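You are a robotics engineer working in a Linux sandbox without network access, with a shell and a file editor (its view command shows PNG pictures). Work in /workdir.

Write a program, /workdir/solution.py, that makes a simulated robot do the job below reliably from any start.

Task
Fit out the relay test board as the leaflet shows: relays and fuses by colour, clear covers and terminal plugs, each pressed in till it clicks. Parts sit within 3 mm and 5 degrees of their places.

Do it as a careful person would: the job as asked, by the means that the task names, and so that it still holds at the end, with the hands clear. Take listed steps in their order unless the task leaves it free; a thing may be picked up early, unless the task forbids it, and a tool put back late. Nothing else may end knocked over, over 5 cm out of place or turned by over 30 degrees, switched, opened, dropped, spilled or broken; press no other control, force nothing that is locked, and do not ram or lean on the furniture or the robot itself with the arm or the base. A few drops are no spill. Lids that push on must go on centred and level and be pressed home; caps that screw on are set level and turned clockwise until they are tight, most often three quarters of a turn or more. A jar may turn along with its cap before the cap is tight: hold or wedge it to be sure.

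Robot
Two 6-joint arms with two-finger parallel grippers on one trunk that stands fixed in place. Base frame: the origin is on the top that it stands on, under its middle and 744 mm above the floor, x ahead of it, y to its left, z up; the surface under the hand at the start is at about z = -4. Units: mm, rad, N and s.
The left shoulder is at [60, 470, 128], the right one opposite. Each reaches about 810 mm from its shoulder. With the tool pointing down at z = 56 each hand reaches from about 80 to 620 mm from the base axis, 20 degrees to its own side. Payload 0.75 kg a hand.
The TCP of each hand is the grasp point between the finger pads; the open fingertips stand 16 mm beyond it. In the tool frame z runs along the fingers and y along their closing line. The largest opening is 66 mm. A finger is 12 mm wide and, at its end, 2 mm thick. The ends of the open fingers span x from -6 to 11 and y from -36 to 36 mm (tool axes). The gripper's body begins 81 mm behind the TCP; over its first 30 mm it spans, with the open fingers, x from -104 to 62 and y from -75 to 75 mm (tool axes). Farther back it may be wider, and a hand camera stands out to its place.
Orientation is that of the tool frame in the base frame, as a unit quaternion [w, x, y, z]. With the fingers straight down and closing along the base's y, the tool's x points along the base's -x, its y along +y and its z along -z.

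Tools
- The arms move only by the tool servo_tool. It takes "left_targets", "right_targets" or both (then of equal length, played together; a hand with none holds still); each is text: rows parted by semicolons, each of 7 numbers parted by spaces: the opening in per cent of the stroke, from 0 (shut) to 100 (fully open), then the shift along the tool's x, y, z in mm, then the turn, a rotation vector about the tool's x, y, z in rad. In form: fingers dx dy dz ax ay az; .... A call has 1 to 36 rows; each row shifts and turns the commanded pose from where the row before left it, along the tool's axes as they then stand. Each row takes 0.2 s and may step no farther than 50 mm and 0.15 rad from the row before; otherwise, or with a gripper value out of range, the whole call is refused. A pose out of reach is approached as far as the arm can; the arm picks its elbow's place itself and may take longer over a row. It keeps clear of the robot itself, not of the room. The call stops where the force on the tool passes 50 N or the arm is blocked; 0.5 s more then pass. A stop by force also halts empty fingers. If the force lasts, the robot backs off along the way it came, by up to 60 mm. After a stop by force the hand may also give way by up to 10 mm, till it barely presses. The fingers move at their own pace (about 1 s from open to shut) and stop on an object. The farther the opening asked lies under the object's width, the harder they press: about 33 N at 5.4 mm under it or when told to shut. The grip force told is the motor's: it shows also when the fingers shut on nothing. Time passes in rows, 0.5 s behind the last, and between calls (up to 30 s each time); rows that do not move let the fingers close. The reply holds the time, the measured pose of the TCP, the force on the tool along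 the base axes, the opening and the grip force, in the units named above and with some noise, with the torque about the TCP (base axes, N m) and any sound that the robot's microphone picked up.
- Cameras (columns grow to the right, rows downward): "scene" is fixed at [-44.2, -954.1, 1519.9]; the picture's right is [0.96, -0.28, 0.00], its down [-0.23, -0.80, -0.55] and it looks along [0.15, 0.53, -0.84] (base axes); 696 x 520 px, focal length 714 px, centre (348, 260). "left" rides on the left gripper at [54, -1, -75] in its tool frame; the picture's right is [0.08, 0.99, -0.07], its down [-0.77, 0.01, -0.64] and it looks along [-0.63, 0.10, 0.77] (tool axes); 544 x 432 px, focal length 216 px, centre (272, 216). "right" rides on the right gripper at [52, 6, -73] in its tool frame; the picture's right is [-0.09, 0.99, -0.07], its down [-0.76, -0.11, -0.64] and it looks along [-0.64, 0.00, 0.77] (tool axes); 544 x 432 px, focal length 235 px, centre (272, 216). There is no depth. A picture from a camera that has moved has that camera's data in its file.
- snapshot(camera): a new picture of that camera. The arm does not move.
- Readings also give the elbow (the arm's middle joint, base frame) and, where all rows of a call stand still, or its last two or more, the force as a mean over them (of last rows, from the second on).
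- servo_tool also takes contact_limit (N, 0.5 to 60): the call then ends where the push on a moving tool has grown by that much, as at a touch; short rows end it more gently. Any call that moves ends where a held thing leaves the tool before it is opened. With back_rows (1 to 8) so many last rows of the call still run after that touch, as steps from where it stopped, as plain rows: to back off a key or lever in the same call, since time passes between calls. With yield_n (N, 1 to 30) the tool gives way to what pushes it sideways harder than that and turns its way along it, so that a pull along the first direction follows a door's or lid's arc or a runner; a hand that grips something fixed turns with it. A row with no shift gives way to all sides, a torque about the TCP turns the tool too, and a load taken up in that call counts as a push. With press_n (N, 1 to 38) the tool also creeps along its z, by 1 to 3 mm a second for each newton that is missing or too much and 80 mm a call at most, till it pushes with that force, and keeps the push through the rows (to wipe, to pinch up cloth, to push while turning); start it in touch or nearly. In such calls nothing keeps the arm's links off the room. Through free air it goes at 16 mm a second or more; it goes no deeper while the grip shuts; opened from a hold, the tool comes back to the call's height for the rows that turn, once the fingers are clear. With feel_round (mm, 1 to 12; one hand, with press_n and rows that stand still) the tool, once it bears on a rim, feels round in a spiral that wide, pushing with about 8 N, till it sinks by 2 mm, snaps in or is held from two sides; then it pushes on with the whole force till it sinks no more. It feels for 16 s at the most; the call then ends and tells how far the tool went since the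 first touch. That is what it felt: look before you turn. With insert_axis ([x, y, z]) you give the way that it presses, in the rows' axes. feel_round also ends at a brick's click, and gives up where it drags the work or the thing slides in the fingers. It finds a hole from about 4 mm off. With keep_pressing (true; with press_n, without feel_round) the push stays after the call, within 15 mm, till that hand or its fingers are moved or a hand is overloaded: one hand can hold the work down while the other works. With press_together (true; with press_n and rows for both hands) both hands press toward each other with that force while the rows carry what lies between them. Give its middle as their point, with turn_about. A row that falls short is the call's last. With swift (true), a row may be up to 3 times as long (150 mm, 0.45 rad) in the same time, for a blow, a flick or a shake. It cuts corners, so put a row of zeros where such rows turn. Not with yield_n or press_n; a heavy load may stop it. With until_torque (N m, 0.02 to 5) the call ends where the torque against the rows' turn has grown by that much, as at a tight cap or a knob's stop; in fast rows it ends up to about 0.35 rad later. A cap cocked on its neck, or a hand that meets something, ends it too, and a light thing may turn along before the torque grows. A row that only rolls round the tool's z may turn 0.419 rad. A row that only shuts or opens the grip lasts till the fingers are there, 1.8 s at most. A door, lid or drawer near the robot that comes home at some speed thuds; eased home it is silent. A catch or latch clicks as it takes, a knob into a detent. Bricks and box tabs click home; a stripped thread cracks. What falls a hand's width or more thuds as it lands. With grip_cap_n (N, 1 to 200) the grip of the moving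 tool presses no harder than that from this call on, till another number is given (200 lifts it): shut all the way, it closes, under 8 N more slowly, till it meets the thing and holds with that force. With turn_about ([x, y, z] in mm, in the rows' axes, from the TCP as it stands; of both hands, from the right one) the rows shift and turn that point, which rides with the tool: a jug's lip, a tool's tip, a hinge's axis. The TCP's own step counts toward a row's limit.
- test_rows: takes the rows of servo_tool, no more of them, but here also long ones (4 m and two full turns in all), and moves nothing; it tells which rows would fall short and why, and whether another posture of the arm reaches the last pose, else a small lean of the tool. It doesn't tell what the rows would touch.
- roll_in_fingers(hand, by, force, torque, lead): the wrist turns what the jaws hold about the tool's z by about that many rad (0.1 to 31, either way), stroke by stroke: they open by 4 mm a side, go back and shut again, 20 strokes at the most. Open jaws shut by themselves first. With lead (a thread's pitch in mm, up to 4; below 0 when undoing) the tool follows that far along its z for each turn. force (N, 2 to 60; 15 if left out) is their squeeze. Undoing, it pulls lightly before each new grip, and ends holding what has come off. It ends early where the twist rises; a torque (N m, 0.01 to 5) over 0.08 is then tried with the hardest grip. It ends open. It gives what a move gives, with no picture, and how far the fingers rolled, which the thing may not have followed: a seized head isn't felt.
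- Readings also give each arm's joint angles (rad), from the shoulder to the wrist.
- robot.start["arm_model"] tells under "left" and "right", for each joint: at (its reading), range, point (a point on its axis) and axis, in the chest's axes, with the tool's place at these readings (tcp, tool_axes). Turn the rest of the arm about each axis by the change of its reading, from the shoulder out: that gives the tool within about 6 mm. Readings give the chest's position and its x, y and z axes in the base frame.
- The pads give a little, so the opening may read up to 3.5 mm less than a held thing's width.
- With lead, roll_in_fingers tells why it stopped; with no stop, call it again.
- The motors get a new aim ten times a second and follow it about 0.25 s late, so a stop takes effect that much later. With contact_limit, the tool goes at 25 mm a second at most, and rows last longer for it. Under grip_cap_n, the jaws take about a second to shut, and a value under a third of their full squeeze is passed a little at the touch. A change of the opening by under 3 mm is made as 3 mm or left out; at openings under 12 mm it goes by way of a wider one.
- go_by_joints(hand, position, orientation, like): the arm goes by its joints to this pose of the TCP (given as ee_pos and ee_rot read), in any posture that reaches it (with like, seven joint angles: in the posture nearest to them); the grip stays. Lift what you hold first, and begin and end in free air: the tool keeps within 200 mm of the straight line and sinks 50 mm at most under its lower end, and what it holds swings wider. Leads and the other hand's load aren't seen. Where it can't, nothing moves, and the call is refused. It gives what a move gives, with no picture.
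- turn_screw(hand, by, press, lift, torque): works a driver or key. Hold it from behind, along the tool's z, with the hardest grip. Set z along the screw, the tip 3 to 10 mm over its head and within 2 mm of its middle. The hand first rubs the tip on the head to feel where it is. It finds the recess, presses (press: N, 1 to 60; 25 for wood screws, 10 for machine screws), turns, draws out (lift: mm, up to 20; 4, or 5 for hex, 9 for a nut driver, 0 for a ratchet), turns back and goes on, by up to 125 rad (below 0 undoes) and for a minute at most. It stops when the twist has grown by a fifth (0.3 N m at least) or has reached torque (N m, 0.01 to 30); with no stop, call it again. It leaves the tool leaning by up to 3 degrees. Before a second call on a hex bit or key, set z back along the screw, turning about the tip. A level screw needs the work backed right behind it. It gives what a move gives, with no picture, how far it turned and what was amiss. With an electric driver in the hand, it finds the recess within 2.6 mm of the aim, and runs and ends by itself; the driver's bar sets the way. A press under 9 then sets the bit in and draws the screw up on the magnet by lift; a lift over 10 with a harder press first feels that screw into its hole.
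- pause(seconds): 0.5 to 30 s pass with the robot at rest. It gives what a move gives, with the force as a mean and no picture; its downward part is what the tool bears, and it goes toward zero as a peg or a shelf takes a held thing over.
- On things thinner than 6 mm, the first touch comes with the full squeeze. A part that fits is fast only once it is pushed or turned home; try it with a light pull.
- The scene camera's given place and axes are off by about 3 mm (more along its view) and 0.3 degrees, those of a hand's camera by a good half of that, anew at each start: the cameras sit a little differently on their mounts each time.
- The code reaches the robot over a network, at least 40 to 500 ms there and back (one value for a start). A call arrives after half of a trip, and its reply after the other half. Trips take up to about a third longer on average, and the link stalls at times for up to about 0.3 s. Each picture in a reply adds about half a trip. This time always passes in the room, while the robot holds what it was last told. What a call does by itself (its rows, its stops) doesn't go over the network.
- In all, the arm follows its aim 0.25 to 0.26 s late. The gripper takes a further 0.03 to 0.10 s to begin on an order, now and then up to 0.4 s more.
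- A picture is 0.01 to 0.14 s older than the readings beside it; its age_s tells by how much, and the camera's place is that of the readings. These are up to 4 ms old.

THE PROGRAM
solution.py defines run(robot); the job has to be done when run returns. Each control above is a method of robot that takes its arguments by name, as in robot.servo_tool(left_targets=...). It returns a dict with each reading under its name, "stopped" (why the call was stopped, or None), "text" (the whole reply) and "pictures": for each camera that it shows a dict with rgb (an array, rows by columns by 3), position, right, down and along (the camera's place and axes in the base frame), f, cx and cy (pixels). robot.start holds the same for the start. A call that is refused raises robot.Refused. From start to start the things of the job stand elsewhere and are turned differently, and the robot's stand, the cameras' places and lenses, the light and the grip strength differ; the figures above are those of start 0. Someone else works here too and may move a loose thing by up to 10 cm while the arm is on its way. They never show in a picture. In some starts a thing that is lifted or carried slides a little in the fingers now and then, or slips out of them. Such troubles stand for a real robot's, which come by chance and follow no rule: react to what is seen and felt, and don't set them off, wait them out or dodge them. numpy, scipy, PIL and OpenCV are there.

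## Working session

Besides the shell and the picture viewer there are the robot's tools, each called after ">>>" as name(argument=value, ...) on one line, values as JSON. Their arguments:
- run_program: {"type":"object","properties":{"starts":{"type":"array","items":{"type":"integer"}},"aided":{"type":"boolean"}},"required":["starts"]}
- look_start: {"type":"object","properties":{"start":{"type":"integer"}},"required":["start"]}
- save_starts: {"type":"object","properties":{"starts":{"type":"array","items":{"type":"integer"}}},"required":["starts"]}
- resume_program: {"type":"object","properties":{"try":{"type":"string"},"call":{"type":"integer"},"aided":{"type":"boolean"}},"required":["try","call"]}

Start 0 reads:
time_s: 0.0
left_ee_pos: [341.2, 88.4, 237.7]
left_ee_rot: [-0.005, 0.003, 1.0, 0.006]
left_wrist_force: [-0.1, 0.9, 0.4]
left_torque: [-0.06, -0.05, 0.03]
left_width: 66.1
left_grip_force: 0.0
left_joint angles: [0.935, 0.452, 0.0, 0.899, 0.002, 1.806, 0.93]
left_elbow: [170.0, 320.9, 371.8]
right_ee_pos: [355.2, -218.0, 217.3]
right_ee_rot: [-0.005, -0.002, 1.0, -0.003]
right_wrist_force: [0.5, 0.3, -0.2]
right_torque: [-0.03, 0.02, 0.02]
right_width: 66.1
right_grip_force: 0.0
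right_joint angles: [0.705, 0.105, 0.0, 1.477, 0.002, 1.574, 0.702]
right_elbow: [129.1, -410.9, 420.1]
chest position: [0.1, -0.1, 128.0]
chest axes: [[1.0, 0.0001, 0.0], [-0.0001, 1.0, 0.0], [0.0, 0.0, 1.0]]
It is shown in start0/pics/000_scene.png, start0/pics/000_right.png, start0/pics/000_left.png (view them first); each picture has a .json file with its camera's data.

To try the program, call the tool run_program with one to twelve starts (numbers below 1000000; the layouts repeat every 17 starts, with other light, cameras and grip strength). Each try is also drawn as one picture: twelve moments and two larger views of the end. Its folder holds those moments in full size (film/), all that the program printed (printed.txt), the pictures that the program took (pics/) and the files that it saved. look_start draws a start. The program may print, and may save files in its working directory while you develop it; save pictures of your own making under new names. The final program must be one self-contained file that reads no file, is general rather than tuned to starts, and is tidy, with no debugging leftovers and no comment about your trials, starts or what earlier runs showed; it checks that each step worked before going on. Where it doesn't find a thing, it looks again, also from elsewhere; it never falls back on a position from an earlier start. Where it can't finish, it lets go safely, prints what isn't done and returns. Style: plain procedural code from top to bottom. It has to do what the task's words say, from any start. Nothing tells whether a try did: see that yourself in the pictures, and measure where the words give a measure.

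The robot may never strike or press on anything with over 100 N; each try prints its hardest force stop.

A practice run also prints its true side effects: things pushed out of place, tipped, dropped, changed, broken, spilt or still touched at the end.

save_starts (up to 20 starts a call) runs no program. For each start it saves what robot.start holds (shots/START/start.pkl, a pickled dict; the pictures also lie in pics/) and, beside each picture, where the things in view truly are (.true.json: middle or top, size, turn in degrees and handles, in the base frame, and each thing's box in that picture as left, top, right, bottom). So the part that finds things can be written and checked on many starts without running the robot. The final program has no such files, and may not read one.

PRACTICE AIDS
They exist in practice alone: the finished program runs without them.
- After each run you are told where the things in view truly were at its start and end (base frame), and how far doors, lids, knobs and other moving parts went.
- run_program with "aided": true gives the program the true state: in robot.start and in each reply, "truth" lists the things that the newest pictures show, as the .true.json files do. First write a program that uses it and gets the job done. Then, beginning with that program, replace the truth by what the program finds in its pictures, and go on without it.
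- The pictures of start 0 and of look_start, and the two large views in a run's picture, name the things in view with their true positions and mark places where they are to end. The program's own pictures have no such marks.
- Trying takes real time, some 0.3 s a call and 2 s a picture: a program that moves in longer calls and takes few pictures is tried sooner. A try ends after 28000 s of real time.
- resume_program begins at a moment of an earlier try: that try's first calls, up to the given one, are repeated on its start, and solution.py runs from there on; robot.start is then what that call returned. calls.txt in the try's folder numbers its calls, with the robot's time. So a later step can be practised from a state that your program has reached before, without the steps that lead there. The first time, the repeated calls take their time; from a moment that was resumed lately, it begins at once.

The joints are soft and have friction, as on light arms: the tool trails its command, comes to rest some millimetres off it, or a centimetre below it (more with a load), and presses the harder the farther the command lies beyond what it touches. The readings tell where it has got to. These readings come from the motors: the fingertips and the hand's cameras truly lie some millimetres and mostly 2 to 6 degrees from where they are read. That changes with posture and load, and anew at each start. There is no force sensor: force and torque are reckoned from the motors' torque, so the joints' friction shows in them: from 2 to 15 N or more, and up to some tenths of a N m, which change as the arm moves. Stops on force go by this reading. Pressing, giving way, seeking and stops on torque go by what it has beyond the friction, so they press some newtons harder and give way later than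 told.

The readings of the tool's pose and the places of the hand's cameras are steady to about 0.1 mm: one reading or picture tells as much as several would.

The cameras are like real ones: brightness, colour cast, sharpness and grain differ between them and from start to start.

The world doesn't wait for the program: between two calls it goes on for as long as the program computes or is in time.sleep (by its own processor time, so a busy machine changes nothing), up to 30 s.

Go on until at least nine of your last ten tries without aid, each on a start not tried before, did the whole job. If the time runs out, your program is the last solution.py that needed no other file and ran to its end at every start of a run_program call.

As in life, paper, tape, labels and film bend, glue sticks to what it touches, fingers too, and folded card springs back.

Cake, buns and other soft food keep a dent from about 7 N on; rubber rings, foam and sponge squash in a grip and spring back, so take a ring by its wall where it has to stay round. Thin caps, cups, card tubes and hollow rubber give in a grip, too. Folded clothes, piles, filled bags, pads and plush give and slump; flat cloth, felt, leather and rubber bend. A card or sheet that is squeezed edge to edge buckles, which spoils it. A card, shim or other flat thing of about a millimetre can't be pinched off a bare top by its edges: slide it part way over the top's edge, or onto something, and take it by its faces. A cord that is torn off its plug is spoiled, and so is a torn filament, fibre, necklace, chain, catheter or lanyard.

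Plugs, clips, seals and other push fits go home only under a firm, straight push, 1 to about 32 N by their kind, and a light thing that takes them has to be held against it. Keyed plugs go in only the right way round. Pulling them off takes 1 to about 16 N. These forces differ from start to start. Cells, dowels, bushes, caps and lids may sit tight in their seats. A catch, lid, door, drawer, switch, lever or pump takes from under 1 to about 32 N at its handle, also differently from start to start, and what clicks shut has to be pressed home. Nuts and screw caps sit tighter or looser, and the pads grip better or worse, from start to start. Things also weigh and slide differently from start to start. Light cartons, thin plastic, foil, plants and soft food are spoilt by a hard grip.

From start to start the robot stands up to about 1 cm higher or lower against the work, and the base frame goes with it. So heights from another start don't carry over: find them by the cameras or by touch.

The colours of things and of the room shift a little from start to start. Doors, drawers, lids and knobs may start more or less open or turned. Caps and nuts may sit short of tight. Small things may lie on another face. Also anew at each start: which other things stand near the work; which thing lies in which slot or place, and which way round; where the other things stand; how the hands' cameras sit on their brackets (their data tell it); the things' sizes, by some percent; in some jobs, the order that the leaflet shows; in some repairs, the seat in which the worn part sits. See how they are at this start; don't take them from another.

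```bash
cd /workdir && ls -laR . | head -50 && cat start0/pics/*.json; nproc; free -g; python3 -V
```

```text
.:
total 16
drwxr-xr-x  4 agent agent 4096 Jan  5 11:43 .
drwxr-xr-x 22 root  root  4096 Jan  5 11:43 ..
drwxr-xr-x  2 agent agent 4096 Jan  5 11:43 pics
drwxr-xr-x  3 agent agent 4096 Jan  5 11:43 start0

./pics:
total 8
drwxr-xr-x 2 agent agent 4096 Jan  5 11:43 .
drwxr-xr-x 4 agent agent 4096 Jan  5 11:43 ..

./start0:
total 12
drwxr-xr-x 3 agent agent 4096 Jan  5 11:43 .
drwxr-xr-x 4 agent agent 4096 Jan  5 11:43 ..
drwxr-xr-x 2 agent agent 4096 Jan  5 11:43 pics

./start0/pics:
total 1212
drwxr-xr-x 2 agent agent   4096 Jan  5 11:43 .
drwxr-xr-x 3 agent agent   4096 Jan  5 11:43 ..
-rw-r--r-- 1 agent agent    193 Jan  1  1970 000_left.json
-rw-r--r-- 1 agent agent 354065 Jan  1  1970 000_left.png
-rw-r--r-- 1 agent agent    196 Jan  1  1970 000_right.json
-rw-r--r-- 1 agent agent 339252 Jan  1  1970 000_right.png
-rw-r--r-- 1 agent agent    196 Jan  1  1970 000_scene.json
-rw-r--r-- 1 agent agent 523460 Jan  1  1970 000_scene.png
{"position": [288.2, 87.0, 313.7], "right": [-0.0686, 0.9941, 0.084], "down": [0.7777, 0.0006, 0.6285], "along": [0.6248, 0.1084, -0.7732], "f": 216.5, "cx": 272.0, "cy": 216.0, "age_s": 0.037}{"position": [304.6, -211.1, 289.9], "right": [0.0859, 0.9943, 0.063], "down": [0.7707, -0.1064, 0.6282], "along": [0.6313, -0.0055, -0.7755], "f": 234.6, "cx": 272.0, "cy": 216.0, "age_s": 0.052}{"position": [-44.2, -954.1, 1519.9], "right": [0.9604, -0.2786, 0.0], "down": [-0.2328, -0.8024, -0.5494], "along": [0.1531, 0.5277, -0.8355], "f": 714.3, "cx": 348.0, "cy": 260.0, "age_s": 0.05}2
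               total        used        free      shared  buff/cache   available
Mem:               3           0           3           0           0           3
Swap:              0           0           0
Python 3.13.15
```

View /workdir/start0/pics/000_scene.png

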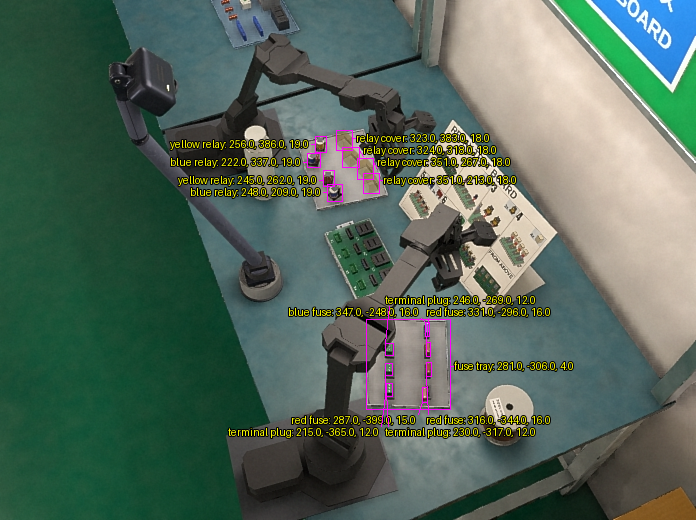

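View /workdir/start0/pics/000_right.png

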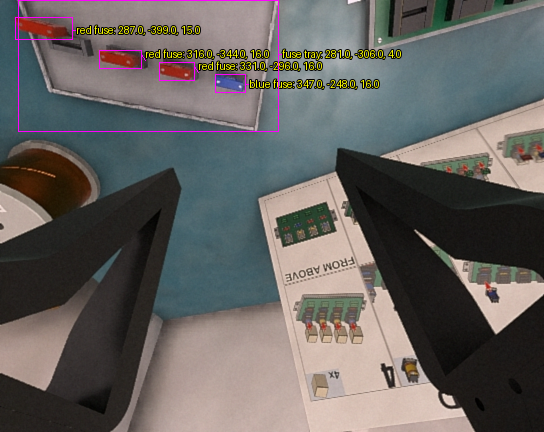

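View /workdir/start0/pics/000_left.png

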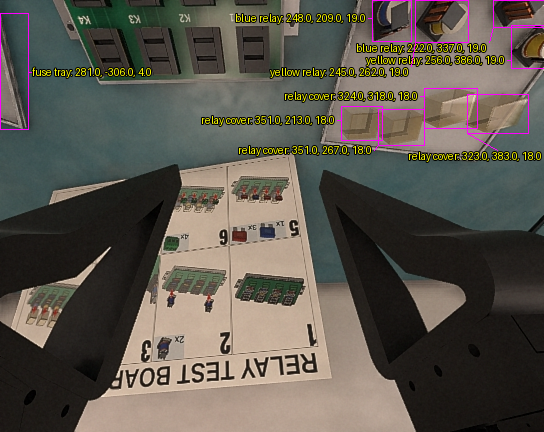

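>>> save_starts(starts=[0,1,2,3,4,5,6,7,8,9,10,11,12,13,14,15,16,17,18,19])

```text
shots/0: start.pkl, pics/000_scene.true.json, pics/000_right.true.json, pics/000_left.true.json
shots/1: start.pkl, pics/000_scene.true.json, pics/000_right.true.json, pics/000_left.true.json
shots/2: start.pkl, pics/000_scene.true.json, pics/000_right.true.json, pics/000_left.true.json
shots/3: start.pkl, pics/000_scene.true.json, pics/000_right.true.json, pics/000_left.true.json
shots/4: start.pkl, pics/000_scene.true.json, pics/000_right.true.json, pics/000_left.true.json
shots/5: start.pkl, pics/000_scene.true.json, pics/000_right.true.json, pics/000_left.true.json
shots/6: start.pkl, pics/000_scene.true.json, pics/000_right.true.json, pics/000_left.true.json
shots/7: start.pkl, pics/000_scene.true.json, pics/000_right.true.json, pics/000_left.true.json
shots/8: start.pkl, pics/000_scene.true.json, pics/000_right.true.json, pics/000_left.true.json
shots/9: start.pkl, pics/000_scene.true.json, pics/000_right.true.json, pics/000_left.true.json
shots/10: start.pkl, pics/000_scene.true.json, pics/000_right.true.json, pics/000_left.true.json
shots/11: start.pkl, pics/000_scene.true.json, pics/000_right.true.json, pics/000_left.true.json
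shots/12: start.pkl, pics/000_scene.true.json, pics/000_right.true.json, pics/000_left.true.json
shots/13: start.pkl, pics/000_scene.true.json, pics/000_right.true.json, pics/000_left.true.json
shots/14: start.pkl, pics/000_scene.true.json, pics/000_right.true.json, pics/000_left.true.json
shots/15: start.pkl, pics/000_scene.true.json, pics/000_right.true.json, pics/000_left.true.json
shots/16: start.pkl, pics/000_scene.true.json, pics/000_right.true.json, pics/000_left.true.json
shots/17: start.pkl, pics/000_scene.true.json, pics/000_right.true.json, pics/000_left.true.json
shots/18: start.pkl, pics/000_scene.true.json, pics/000_right.true.json, pics/000_left.true.json
shots/19: start.pkl, pics/000_scene.true.json, pics/000_right.true.json, pics/000_left.true.json
```

```bash
cd /workdir && ls -R shots/0; for c in scene left right; do echo $c; python3 -c "
import json;d=json.load(open('shots/0/pics/000_$c.true.json'))
print(type(d))
for x in (d if isinstance(d,list) else d.items()): print(x)"; done; python3 -c "
import pickle
d=pickle.load(open('shots/0/start.pkl','rb'))
for k,v in d.items():
    if k=='pictures':
        for c,p in v.items(): print(c,{a:(b if a!='rgb' else b.shape) for a,b in p.items()})
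    else: print(k,':',v)
"; pip list 2>/dev/null; which gcc g++ cc
```

```text
shots/0:
pics
start.pkl

shots/0/pics:
000_left.json
000_left.png
000_left.true.json
000_right.json
000_right.png
000_right.true.json
000_scene.json
000_scene.png
000_scene.true.json
scene
<class 'dict'>
('time_s', 0.0)
('things', [{'name': 'blue relay', 'centre': [222.0, 337.0, 19.0], 'size': [26.0, 32.0, 37.0], 'yaw': -119.0, 'tilt': 0, 'foot_top_z': [0.0, 37.0], 'box': [307, 153, 320, 167]}, {'name': 'yellow relay', 'centre': [256.0, 386.0, 19.0], 'size': [26.0, 32.0, 37.0], 'yaw': -21.0, 'tilt': 0, 'foot_top_z': [0.0, 37.0], 'box': [315, 136, 326, 152]}, {'name': 'yellow relay', 'centre': [245.0, 262.0, 19.0], 'size': [26.0, 32.0, 37.0], 'yaw': 159.0, 'tilt': 0, 'foot_top_z': [0.0, 37.0], 'box': [323, 170, 334, 186]}, {'name': 'blue relay', 'centre': [248.0, 209.0, 19.0], 'size': [26.0, 32.0, 37.0], 'yaw': -64.0, 'tilt': 0, 'foot_top_z': [0.0, 37.0], 'box': [327, 184, 342, 201]}, {'name': 'relay cover', 'centre': [323.0, 383.0, 18.0], 'size': [31.0, 36.0, 37.0], 'yaw': -159.0, 'tilt': 0, 'foot_top_z': [0.0, 37.0], 'box': [336, 130, 352, 150]}, {'name': 'relay cover', 'centre': [324.0, 318.0, 18.0], 'size': [31.0, 36.0, 37.0], 'yaw': 21.0, 'tilt': 0, 'foot_top_z': [0.0, 37.0], 'box': [342, 147, 359, 167]}, {'name': 'relay cover', 'centre': [351.0, 267.0, 18.0], 'size': [31.0, 36.0, 37.0], 'yaw': 15.0, 'tilt': 0, 'foot_top_z': [0.0, 37.0], 'box': [357, 158, 373, 179]}, {'name': 'relay cover', 'centre': [351.0, 213.0, 18.0], 'size': [31.0, 36.0, 37.0], 'yaw': -172.0, 'tilt': 0, 'foot_top_z': [0.0, 37.0], 'box': [363, 173, 379, 193]}, {'name': 'red fuse', 'centre': [331.0, -296.0, 16.0], 'size': [27.0, 8.0, 30.0], 'yaw': -108.0, 'tilt': 0, 'foot_top_z': [1.0, 31.0], 'box': [426, 342, 430, 356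]}, {'name': 'red fuse', 'centre': [316.0, -344.0, 16.0], 'size': [27.0, 8.0, 30.0], 'yaw': -108.0, 'tilt': 0, 'foot_top_z': [1.0, 31.0], 'box': [426, 362, 431, 376]}, {'name': 'blue fuse', 'centre': [347.0, -248.0, 16.0], 'size': [27.0, 8.0, 30.0], 'yaw': -108.0, 'tilt': 0, 'foot_top_z': [1.0, 31.0], 'box': [425, 322, 429, 336]}, {'name': 'red fuse', 'centre': [287.0, -399.0, 15.0], 'size': [27.0, 8.0, 30.0], 'yaw': 70.0, 'tilt': 1, 'foot_top_z': [0.0, 30.0], 'box': [422, 387, 427, 402]}, {'name': 'terminal plug', 'centre': [246.0, -269.0, 12.0], 'size': [22.0, 16.0, 23.0], 'yaw': -108.0, 'tilt': 3, 'foot_top_z': [0.0, 25.0], 'box': [385, 343, 393, 355]}, {'name': 'terminal plug', 'centre': [230.0, -317.0, 12.0], 'size': [22.0, 16.0, 23.0], 'yaw': -108.0, 'tilt': 3, 'foot_top_z': [0.0, 25.0], 'box': [385, 363, 392, 375]}, {'name': 'terminal plug', 'centre': [215.0, -365.0, 12.0], 'size': [22.0, 16.0, 23.0], 'yaw': -108.0, 'tilt': 3, 'foot_top_z': [0.0, 25.0], 'box': [385, 383, 392, 396]}, {'name': 'fuse tray', 'centre': [281.0, -306.0, 4.0], 'size': [221.0, 187.0, 15.0], 'yaw': -108.0, 'tilt': 0, 'foot_top_z': [-4.0, 11.0], 'box': [366, 319, 450, 409]}])
left
<class 'dict'>
('time_s', 0.0)
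('things', [{'name': 'blue relay', 'centre': [222.0, 337.0, 19.0], 'size': [26.0, 32.0, 37.0], 'yaw': -119.0, 'tilt': 0, 'foot_top_z': [0.0, 37.0], 'box': [493, 0, 544, 27]}, {'name': 'yellow relay', 'centre': [256.0, 386.0, 19.0], 'size': [26.0, 32.0, 37.0], 'yaw': -21.0, 'tilt': 0, 'foot_top_z': [0.0, 37.0], 'box': [511, 25, 544, 68]}, {'name': 'yellow relay', 'centre': [245.0, 262.0, 19.0], 'size': [26.0, 32.0, 37.0], 'yaw': 159.0, 'tilt': 0, 'foot_top_z': [0.0, 37.0], 'box': [415, 0, 468, 42]}, {'name': 'blue relay', 'centre': [248.0, 209.0, 19.0], 'size': [26.0, 32.0, 37.0], 'yaw': -64.0, 'tilt': 0, 'foot_top_z': [0.0, 37.0], 'box': [372, 0, 411, 41]}, {'name': 'relay cover', 'centre': [323.0, 383.0, 18.0], 'size': [31.0, 36.0, 37.0], 'yaw': -159.0, 'tilt': 0, 'foot_top_z': [0.0, 37.0], 'box': [467, 94, 528, 133]}, {'name': 'relay cover', 'centre': [324.0, 318.0, 18.0], 'size': [31.0, 36.0, 37.0], 'yaw': 21.0, 'tilt': 0, 'foot_top_z': [0.0, 37.0], 'box': [424, 88, 477, 128]}, {'name': 'relay cover', 'centre': [351.0, 267.0, 18.0], 'size': [31.0, 36.0, 37.0], 'yaw': 15.0, 'tilt': 0, 'foot_top_z': [0.0, 37.0], 'box': [378, 109, 424, 145]}, {'name': 'relay cover', 'centre': [351.0, 213.0, 18.0], 'size': [31.0, 36.0, 37.0], 'yaw': -172.0, 'tilt': 0, 'foot_top_z': [0.0, 37.0], 'box': [341, 106, 382, 140]}, {'name': 'red fuse', 'centre': [331.0, -296.0, 16.0], 'size': [27.0, 8.0, 30.0], 'yaw': -108.0, 'tilt': 0, 'foot_top_z': [1.0, 31.0]}, {'name': 'red fuse', 'centre': [316.0, -344.0, 16.0], 'size': [27.0, 8.0, 30.0], 'yaw': -108.0, 'tilt': 0, 'foot_top_z': [1.0, 31.0]}, {'name': 'blue fuse', 'centre': [347.0, -248.0, 16.0], 'size': [27.0, 8.0, 30.0], 'yaw': -108.0, 'tilt': 0, 'foot_top_z': [1.0, 31.0]}, {'name': 'red fuse', 'centre': [287.0, -399.0, 15.0], 'size': [27.0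, 8.0, 30.0], 'yaw': 70.0, 'tilt': 1, 'foot_top_z': [0.0, 30.0]}, {'name': 'terminal plug', 'centre': [246.0, -269.0, 12.0], 'size': [22.0, 16.0, 23.0], 'yaw': -108.0, 'tilt': 3, 'foot_top_z': [0.0, 25.0]}, {'name': 'terminal plug', 'centre': [230.0, -317.0, 12.0], 'size': [22.0, 16.0, 23.0], 'yaw': -108.0, 'tilt': 3, 'foot_top_z': [0.0, 25.0]}, {'name': 'terminal plug', 'centre': [215.0, -365.0, 12.0], 'size': [22.0, 16.0, 23.0], 'yaw': -108.0, 'tilt': 3, 'foot_top_z': [0.0, 25.0]}, {'name': 'fuse tray', 'centre': [281.0, -306.0, 4.0], 'size': [221.0, 187.0, 15.0], 'yaw': -108.0, 'tilt': 0, 'foot_top_z': [-4.0, 11.0], 'box': [0, 13, 28, 129]}])
right
<class 'dict'>
('time_s', 0.0)
('things', [{'name': 'blue relay', 'centre': [222.0, 337.0, 19.0], 'size': [26.0, 32.0, 37.0], 'yaw': -119.0, 'tilt': 0, 'foot_top_z': [0.0, 37.0]}, {'name': 'yellow relay', 'centre': [256.0, 386.0, 19.0], 'size': [26.0, 32.0, 37.0], 'yaw': -21.0, 'tilt': 0, 'foot_top_z': [0.0, 37.0]}, {'name': 'yellow relay', 'centre': [245.0, 262.0, 19.0], 'size': [26.0, 32.0, 37.0], 'yaw': 159.0, 'tilt': 0, 'foot_top_z': [0.0, 37.0]}, {'name': 'blue relay', 'centre': [248.0, 209.0, 19.0], 'size': [26.0, 32.0, 37.0], 'yaw': -64.0, 'tilt': 0, 'foot_top_z': [0.0, 37.0]}, {'name': 'relay cover', 'centre': [323.0, 383.0, 18.0], 'size': [31.0, 36.0, 37.0], 'yaw': -159.0, 'tilt': 0, 'foot_top_z': [0.0, 37.0]}, {'name': 'relay cover', 'centre': [324.0, 318.0, 18.0], 'size': [31.0, 36.0, 37.0], 'yaw': 21.0, 'tilt': 0, 'foot_top_z': [0.0, 37.0]}, {'name': 'relay cover', 'centre': [351.0, 267.0, 18.0], 'size': [31.0, 36.0, 37.0], 'yaw': 15.0, 'tilt': 0, 'foot_top_z': [0.0, 37.0]}, {'name': 'relay cover', 'centre': [351.0, 213.0, 18.0], 'size': [31.0, 36.0, 37.0], 'yaw': -172.0, 'tilt': 0, 'foot_top_z': [0.0, 37.0]}, {'name':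 'red fuse', 'centre': [331.0, -296.0, 16.0], 'size': [27.0, 8.0, 30.0], 'yaw': -108.0, 'tilt': 0, 'foot_top_z': [1.0, 31.0], 'box': [159, 62, 194, 80]}, {'name': 'red fuse', 'centre': [316.0, -344.0, 16.0], 'size': [27.0, 8.0, 30.0], 'yaw': -108.0, 'tilt': 0, 'foot_top_z': [1.0, 31.0], 'box': [99, 50, 141, 68]}, {'name': 'blue fuse', 'centre': [347.0, -248.0, 16.0], 'size': [27.0, 8.0, 30.0], 'yaw': -108.0, 'tilt': 0, 'foot_top_z': [1.0, 31.0], 'box': [215, 74, 245, 92]}, {'name': 'red fuse', 'centre': [287.0, -399.0, 15.0], 'size': [27.0, 8.0, 30.0], 'yaw': 70.0, 'tilt': 1, 'foot_top_z': [0.0, 30.0], 'box': [15, 17, 72, 39]}, {'name': 'terminal plug', 'centre': [246.0, -269.0, 12.0], 'size': [22.0, 16.0, 23.0], 'yaw': -108.0, 'tilt': 3, 'foot_top_z': [0.0, 25.0]}, {'name': 'terminal plug', 'centre': [230.0, -317.0, 12.0], 'size': [22.0, 16.0, 23.0], 'yaw': -108.0, 'tilt': 3, 'foot_top_z': [0.0, 25.0]}, {'name': 'terminal plug', 'centre': [215.0, -365.0, 12.0], 'size': [22.0, 16.0, 23.0], 'yaw': -108.0, 'tilt': 3, 'foot_top_z': [0.0, 25.0]}, {'name': 'fuse tray', 'centre': [281.0, -306.0, 4.0], 'size': [221.0, 187.0, 15.0], 'yaw': -108.0, 'tilt': 0, 'foot_top_z': [-4.0, 11.0], 'box': [18, 0, 278, 131]}])
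stopped : None
text : time_s: 0.0
left_ee_pos: [341.2, 88.4, 237.7]
left_ee_rot: [-0.005, 0.003, 1.0, 0.006]
left_wrist_force: [-0.1, 0.9, 0.4]
left_torque: [-0.06, -0.05, 0.03]
left_width: 66.1
left_grip_force: 0.0
left_joint angles: [0.935, 0.452, 0.0, 0.899, 0.002, 1.806, 0.93]
left_elbow: [170.0, 320.9, 371.8]
right_ee_pos: [355.2, -218.0, 217.3]
right_ee_rot: [-0.005, -0.002, 1.0, -0.003]
right_wrist_force: [0.5, 0.3, -0.2]
right_torque: [-0.03, 0.02, 0.02]
right_width: 66.1
right_grip_force: 0.0
right_joint angles: [0.705, 0.105, 0.0, 1.477, 0.002, 1.574, 0.702]
right_elbow: [129.1, -410.9, 420.1]
chest position: [0.1, -0.1, 128.0]
chest axes: [[1.0, 0.0001, 0.0], [-0.0001, 1.0, 0.0], [0.0, 0.0, 1.0]]
time_s : 0.0
left_ee_pos : [341.2, 88.4, 237.7]
left_ee_rot : [-0.005, 0.003, 1.0, 0.006]
left_wrist_force : [-0.1, 0.9, 0.4]
left_torque : [-0.06, -0.05, 0.03]
left_width : 66.1
left_grip_force : 0.0
left_joint angles : [0.935, 0.452, 0.0, 0.899, 0.002, 1.806, 0.93]
left_elbow : [170.0, 320.9, 371.8]
right_ee_pos : [355.2, -218.0, 217.3]
right_ee_rot : [-0.005, -0.002, 1.0, -0.003]
right_wrist_force : [0.5, 0.3, -0.2]
right_torque : [-0.03, 0.02, 0.02]
right_width : 66.1
right_grip_force : 0.0
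right_joint angles : [0.705, 0.105, 0.0, 1.477, 0.002, 1.574, 0.702]
right_elbow : [129.1, -410.9, 420.1]
chest position : [0.1, -0.1, 128.0]
chest axes : [[1.0, 0.0001, 0.0], [-0.0001, 1.0, 0.0], [0.0, 0.0, 1.0]]
scene {'position': array([ -44.2, -954.1, 1519.9]), 'right': array([ 0.9604, -0.2786,  0.    ]), 'down': array([-0.2328, -0.8024, -0.5494]), 'along': array([ 0.1531,  0.5277, -0.8355]), 'f': 714.3, 'cx': 348.0, 'cy': 260.0, 'age_s': 0.05, 'rgb': (520, 696, 3)}
right {'position': array([ 304.6, -211.1,  289.9]), 'right': array([0.0859, 0.9943, 0.063 ]), 'down': array([ 0.7707, -0.1064,  0.6282]), 'along': array([ 0.6313, -0.0055, -0.7755]), 'f': 234.6, 'cx': 272.0, 'cy': 216.0, 'age_s': 0.052, 'rgb': (432, 544, 3)}
left {'position': array([288.2,  87. , 313.7]), 'right': array([-0.0686,  0.9941,  0.084 ]), 'down': array([7.777e-01, 6.000e-04, 6.285e-01]), 'along': array([ 0.6248,  0.1084, -0.7732]), 'f': 216.5, 'cx': 272.0, 'cy': 216.0, 'age_s': 0.037, 'rgb': (432, 544, 3)}
arm_model : {'left': {'at': [0.93532, 0.45204, 0.0, 0.89884, 0.00087, 1.80711, 0.92991], 'range': [[-3.05433, 3.05433], [-1.81514, 1.22173], [0.0, 0.0], [0.03491, 3.10669], [-3.05433, 3.05433], [-1.8326, 2.19911], [-3.05433, 3.05433]], 'point': [[60.0, 470.0, -48.0], [60.0, 470.0, 0.0], [60.0, 470.0, 0.0], [169.6, 321.4, 243.9], [285.4, 164.3, 287.5], [343.3, 85.8, 309.3], [342.2, 87.1, 204.6]], 'axis': [[0.0, 0.0, -1.0], [0.8048, 0.5935, 0.0], [0.0, 0.0, 0.0], [0.8048, 0.5935, 0.0], [-0.5792, 0.7854, -0.2181], [0.8049, 0.5934, -0.0009], [0.0104, -0.0127, 0.9999]], 'slides': [False, False, False, False, False, False, False], 'tcp': [341.3, 88.3, 109.6], 'tool_axes': [[-0.9999, 0.0049, 0.0097], [0.005, 0.9999, 0.0126], [-0.0096, 0.0127, -0.9999]]}, 'right': {'at': [0.70564, 0.10507, 0.0, 1.47637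, 0.00157, 1.57394, 0.70127], 'range': [[-3.05433, 3.05433], [-1.81514, 1.22173], [0.0, 0.0], [0.03491, 3.10669], [-3.05433, 3.05433], [-1.8326, 2.19911], [-3.05433, 3.05433]], 'point': [[60.0, -470.0, -48.0], [60.0, -470.0, 0.0], [60.0, -470.0, 0.0], [129.0, -411.2, 292.1], [281.3, -281.5, 290.0], [357.4, -216.6, 288.9], [356.2, -217.4, 184.2]], 'axis': [[0.0, 0.0, 1.0], [-0.6485, 0.7612, 0.0], [0.0, 0.0, 0.0], [-0.6485, 0.7612, 0.0], [0.7611, 0.6485, -0.0107], [-0.6485, 0.7612, 0.0015], [-0.0115, -0.0078, -0.9999]], 'slides': [False, False, False, False, False, False, False], 'tcp': [355.2, -218.2, 89.2], 'tool_axes': [[-0.9999, -0.0035, 0.0108], [-0.0036, 1.0, -0.0078], [-0.0107, -0.0078, -0.9999]]}}which: no gcc in (/usr/local/sbin:/usr/local/bin:/usr/sbin:/usr/bin:/sbin:/bin)
which: no g++ in (/usr/local/sbin:/usr/local/bin:/usr/sbin:/usr/bin:/sbin:/bin)
which: no cc in (/usr/local/sbin:/usr/local/bin:/usr/sbin:/usr/bin:/sbin:/bin)
```

```bash
cd /workdir && python3 -c "
import cv2, numpy, scipy, PIL; print(cv2.__version__, numpy.__version__, scipy.__version__, PIL.__version__)
import pkgutil; print([m.name for m in pkgutil.iter_modules() if 'site-packages' in str(m.module_finder)])
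"; mkdir -p tmp; python3 -c "
import cv2, numpy as np
for part,rng in enumerate([range(0,6),range(6,12),range(12,18)]):
    ims=[cv2.imread(f'shots/{i}/pics/000_scene.png')[60:480,150:620] for i in rng]
    ims=[cv2.resize(i,None,fx=1.4,fy=1.4,interpolation=cv2.INTER_CUBIC) for i in ims]
    cv2.imwrite(f'tmp/sc{part}.png',np.vstack([np.hstack(ims[:3]),np.hstack(ims[3:])]))
"
```

```text
4.12.0 2.3.5 1.16.1 12.3.0
['OpenGL', 'PIL', 'absl', 'etils', 'fsspec', 'glfw', 'importlib_resources', 'mujoco', 'numpy', 'scipy', 'typing_extensions', 'zipp']
```

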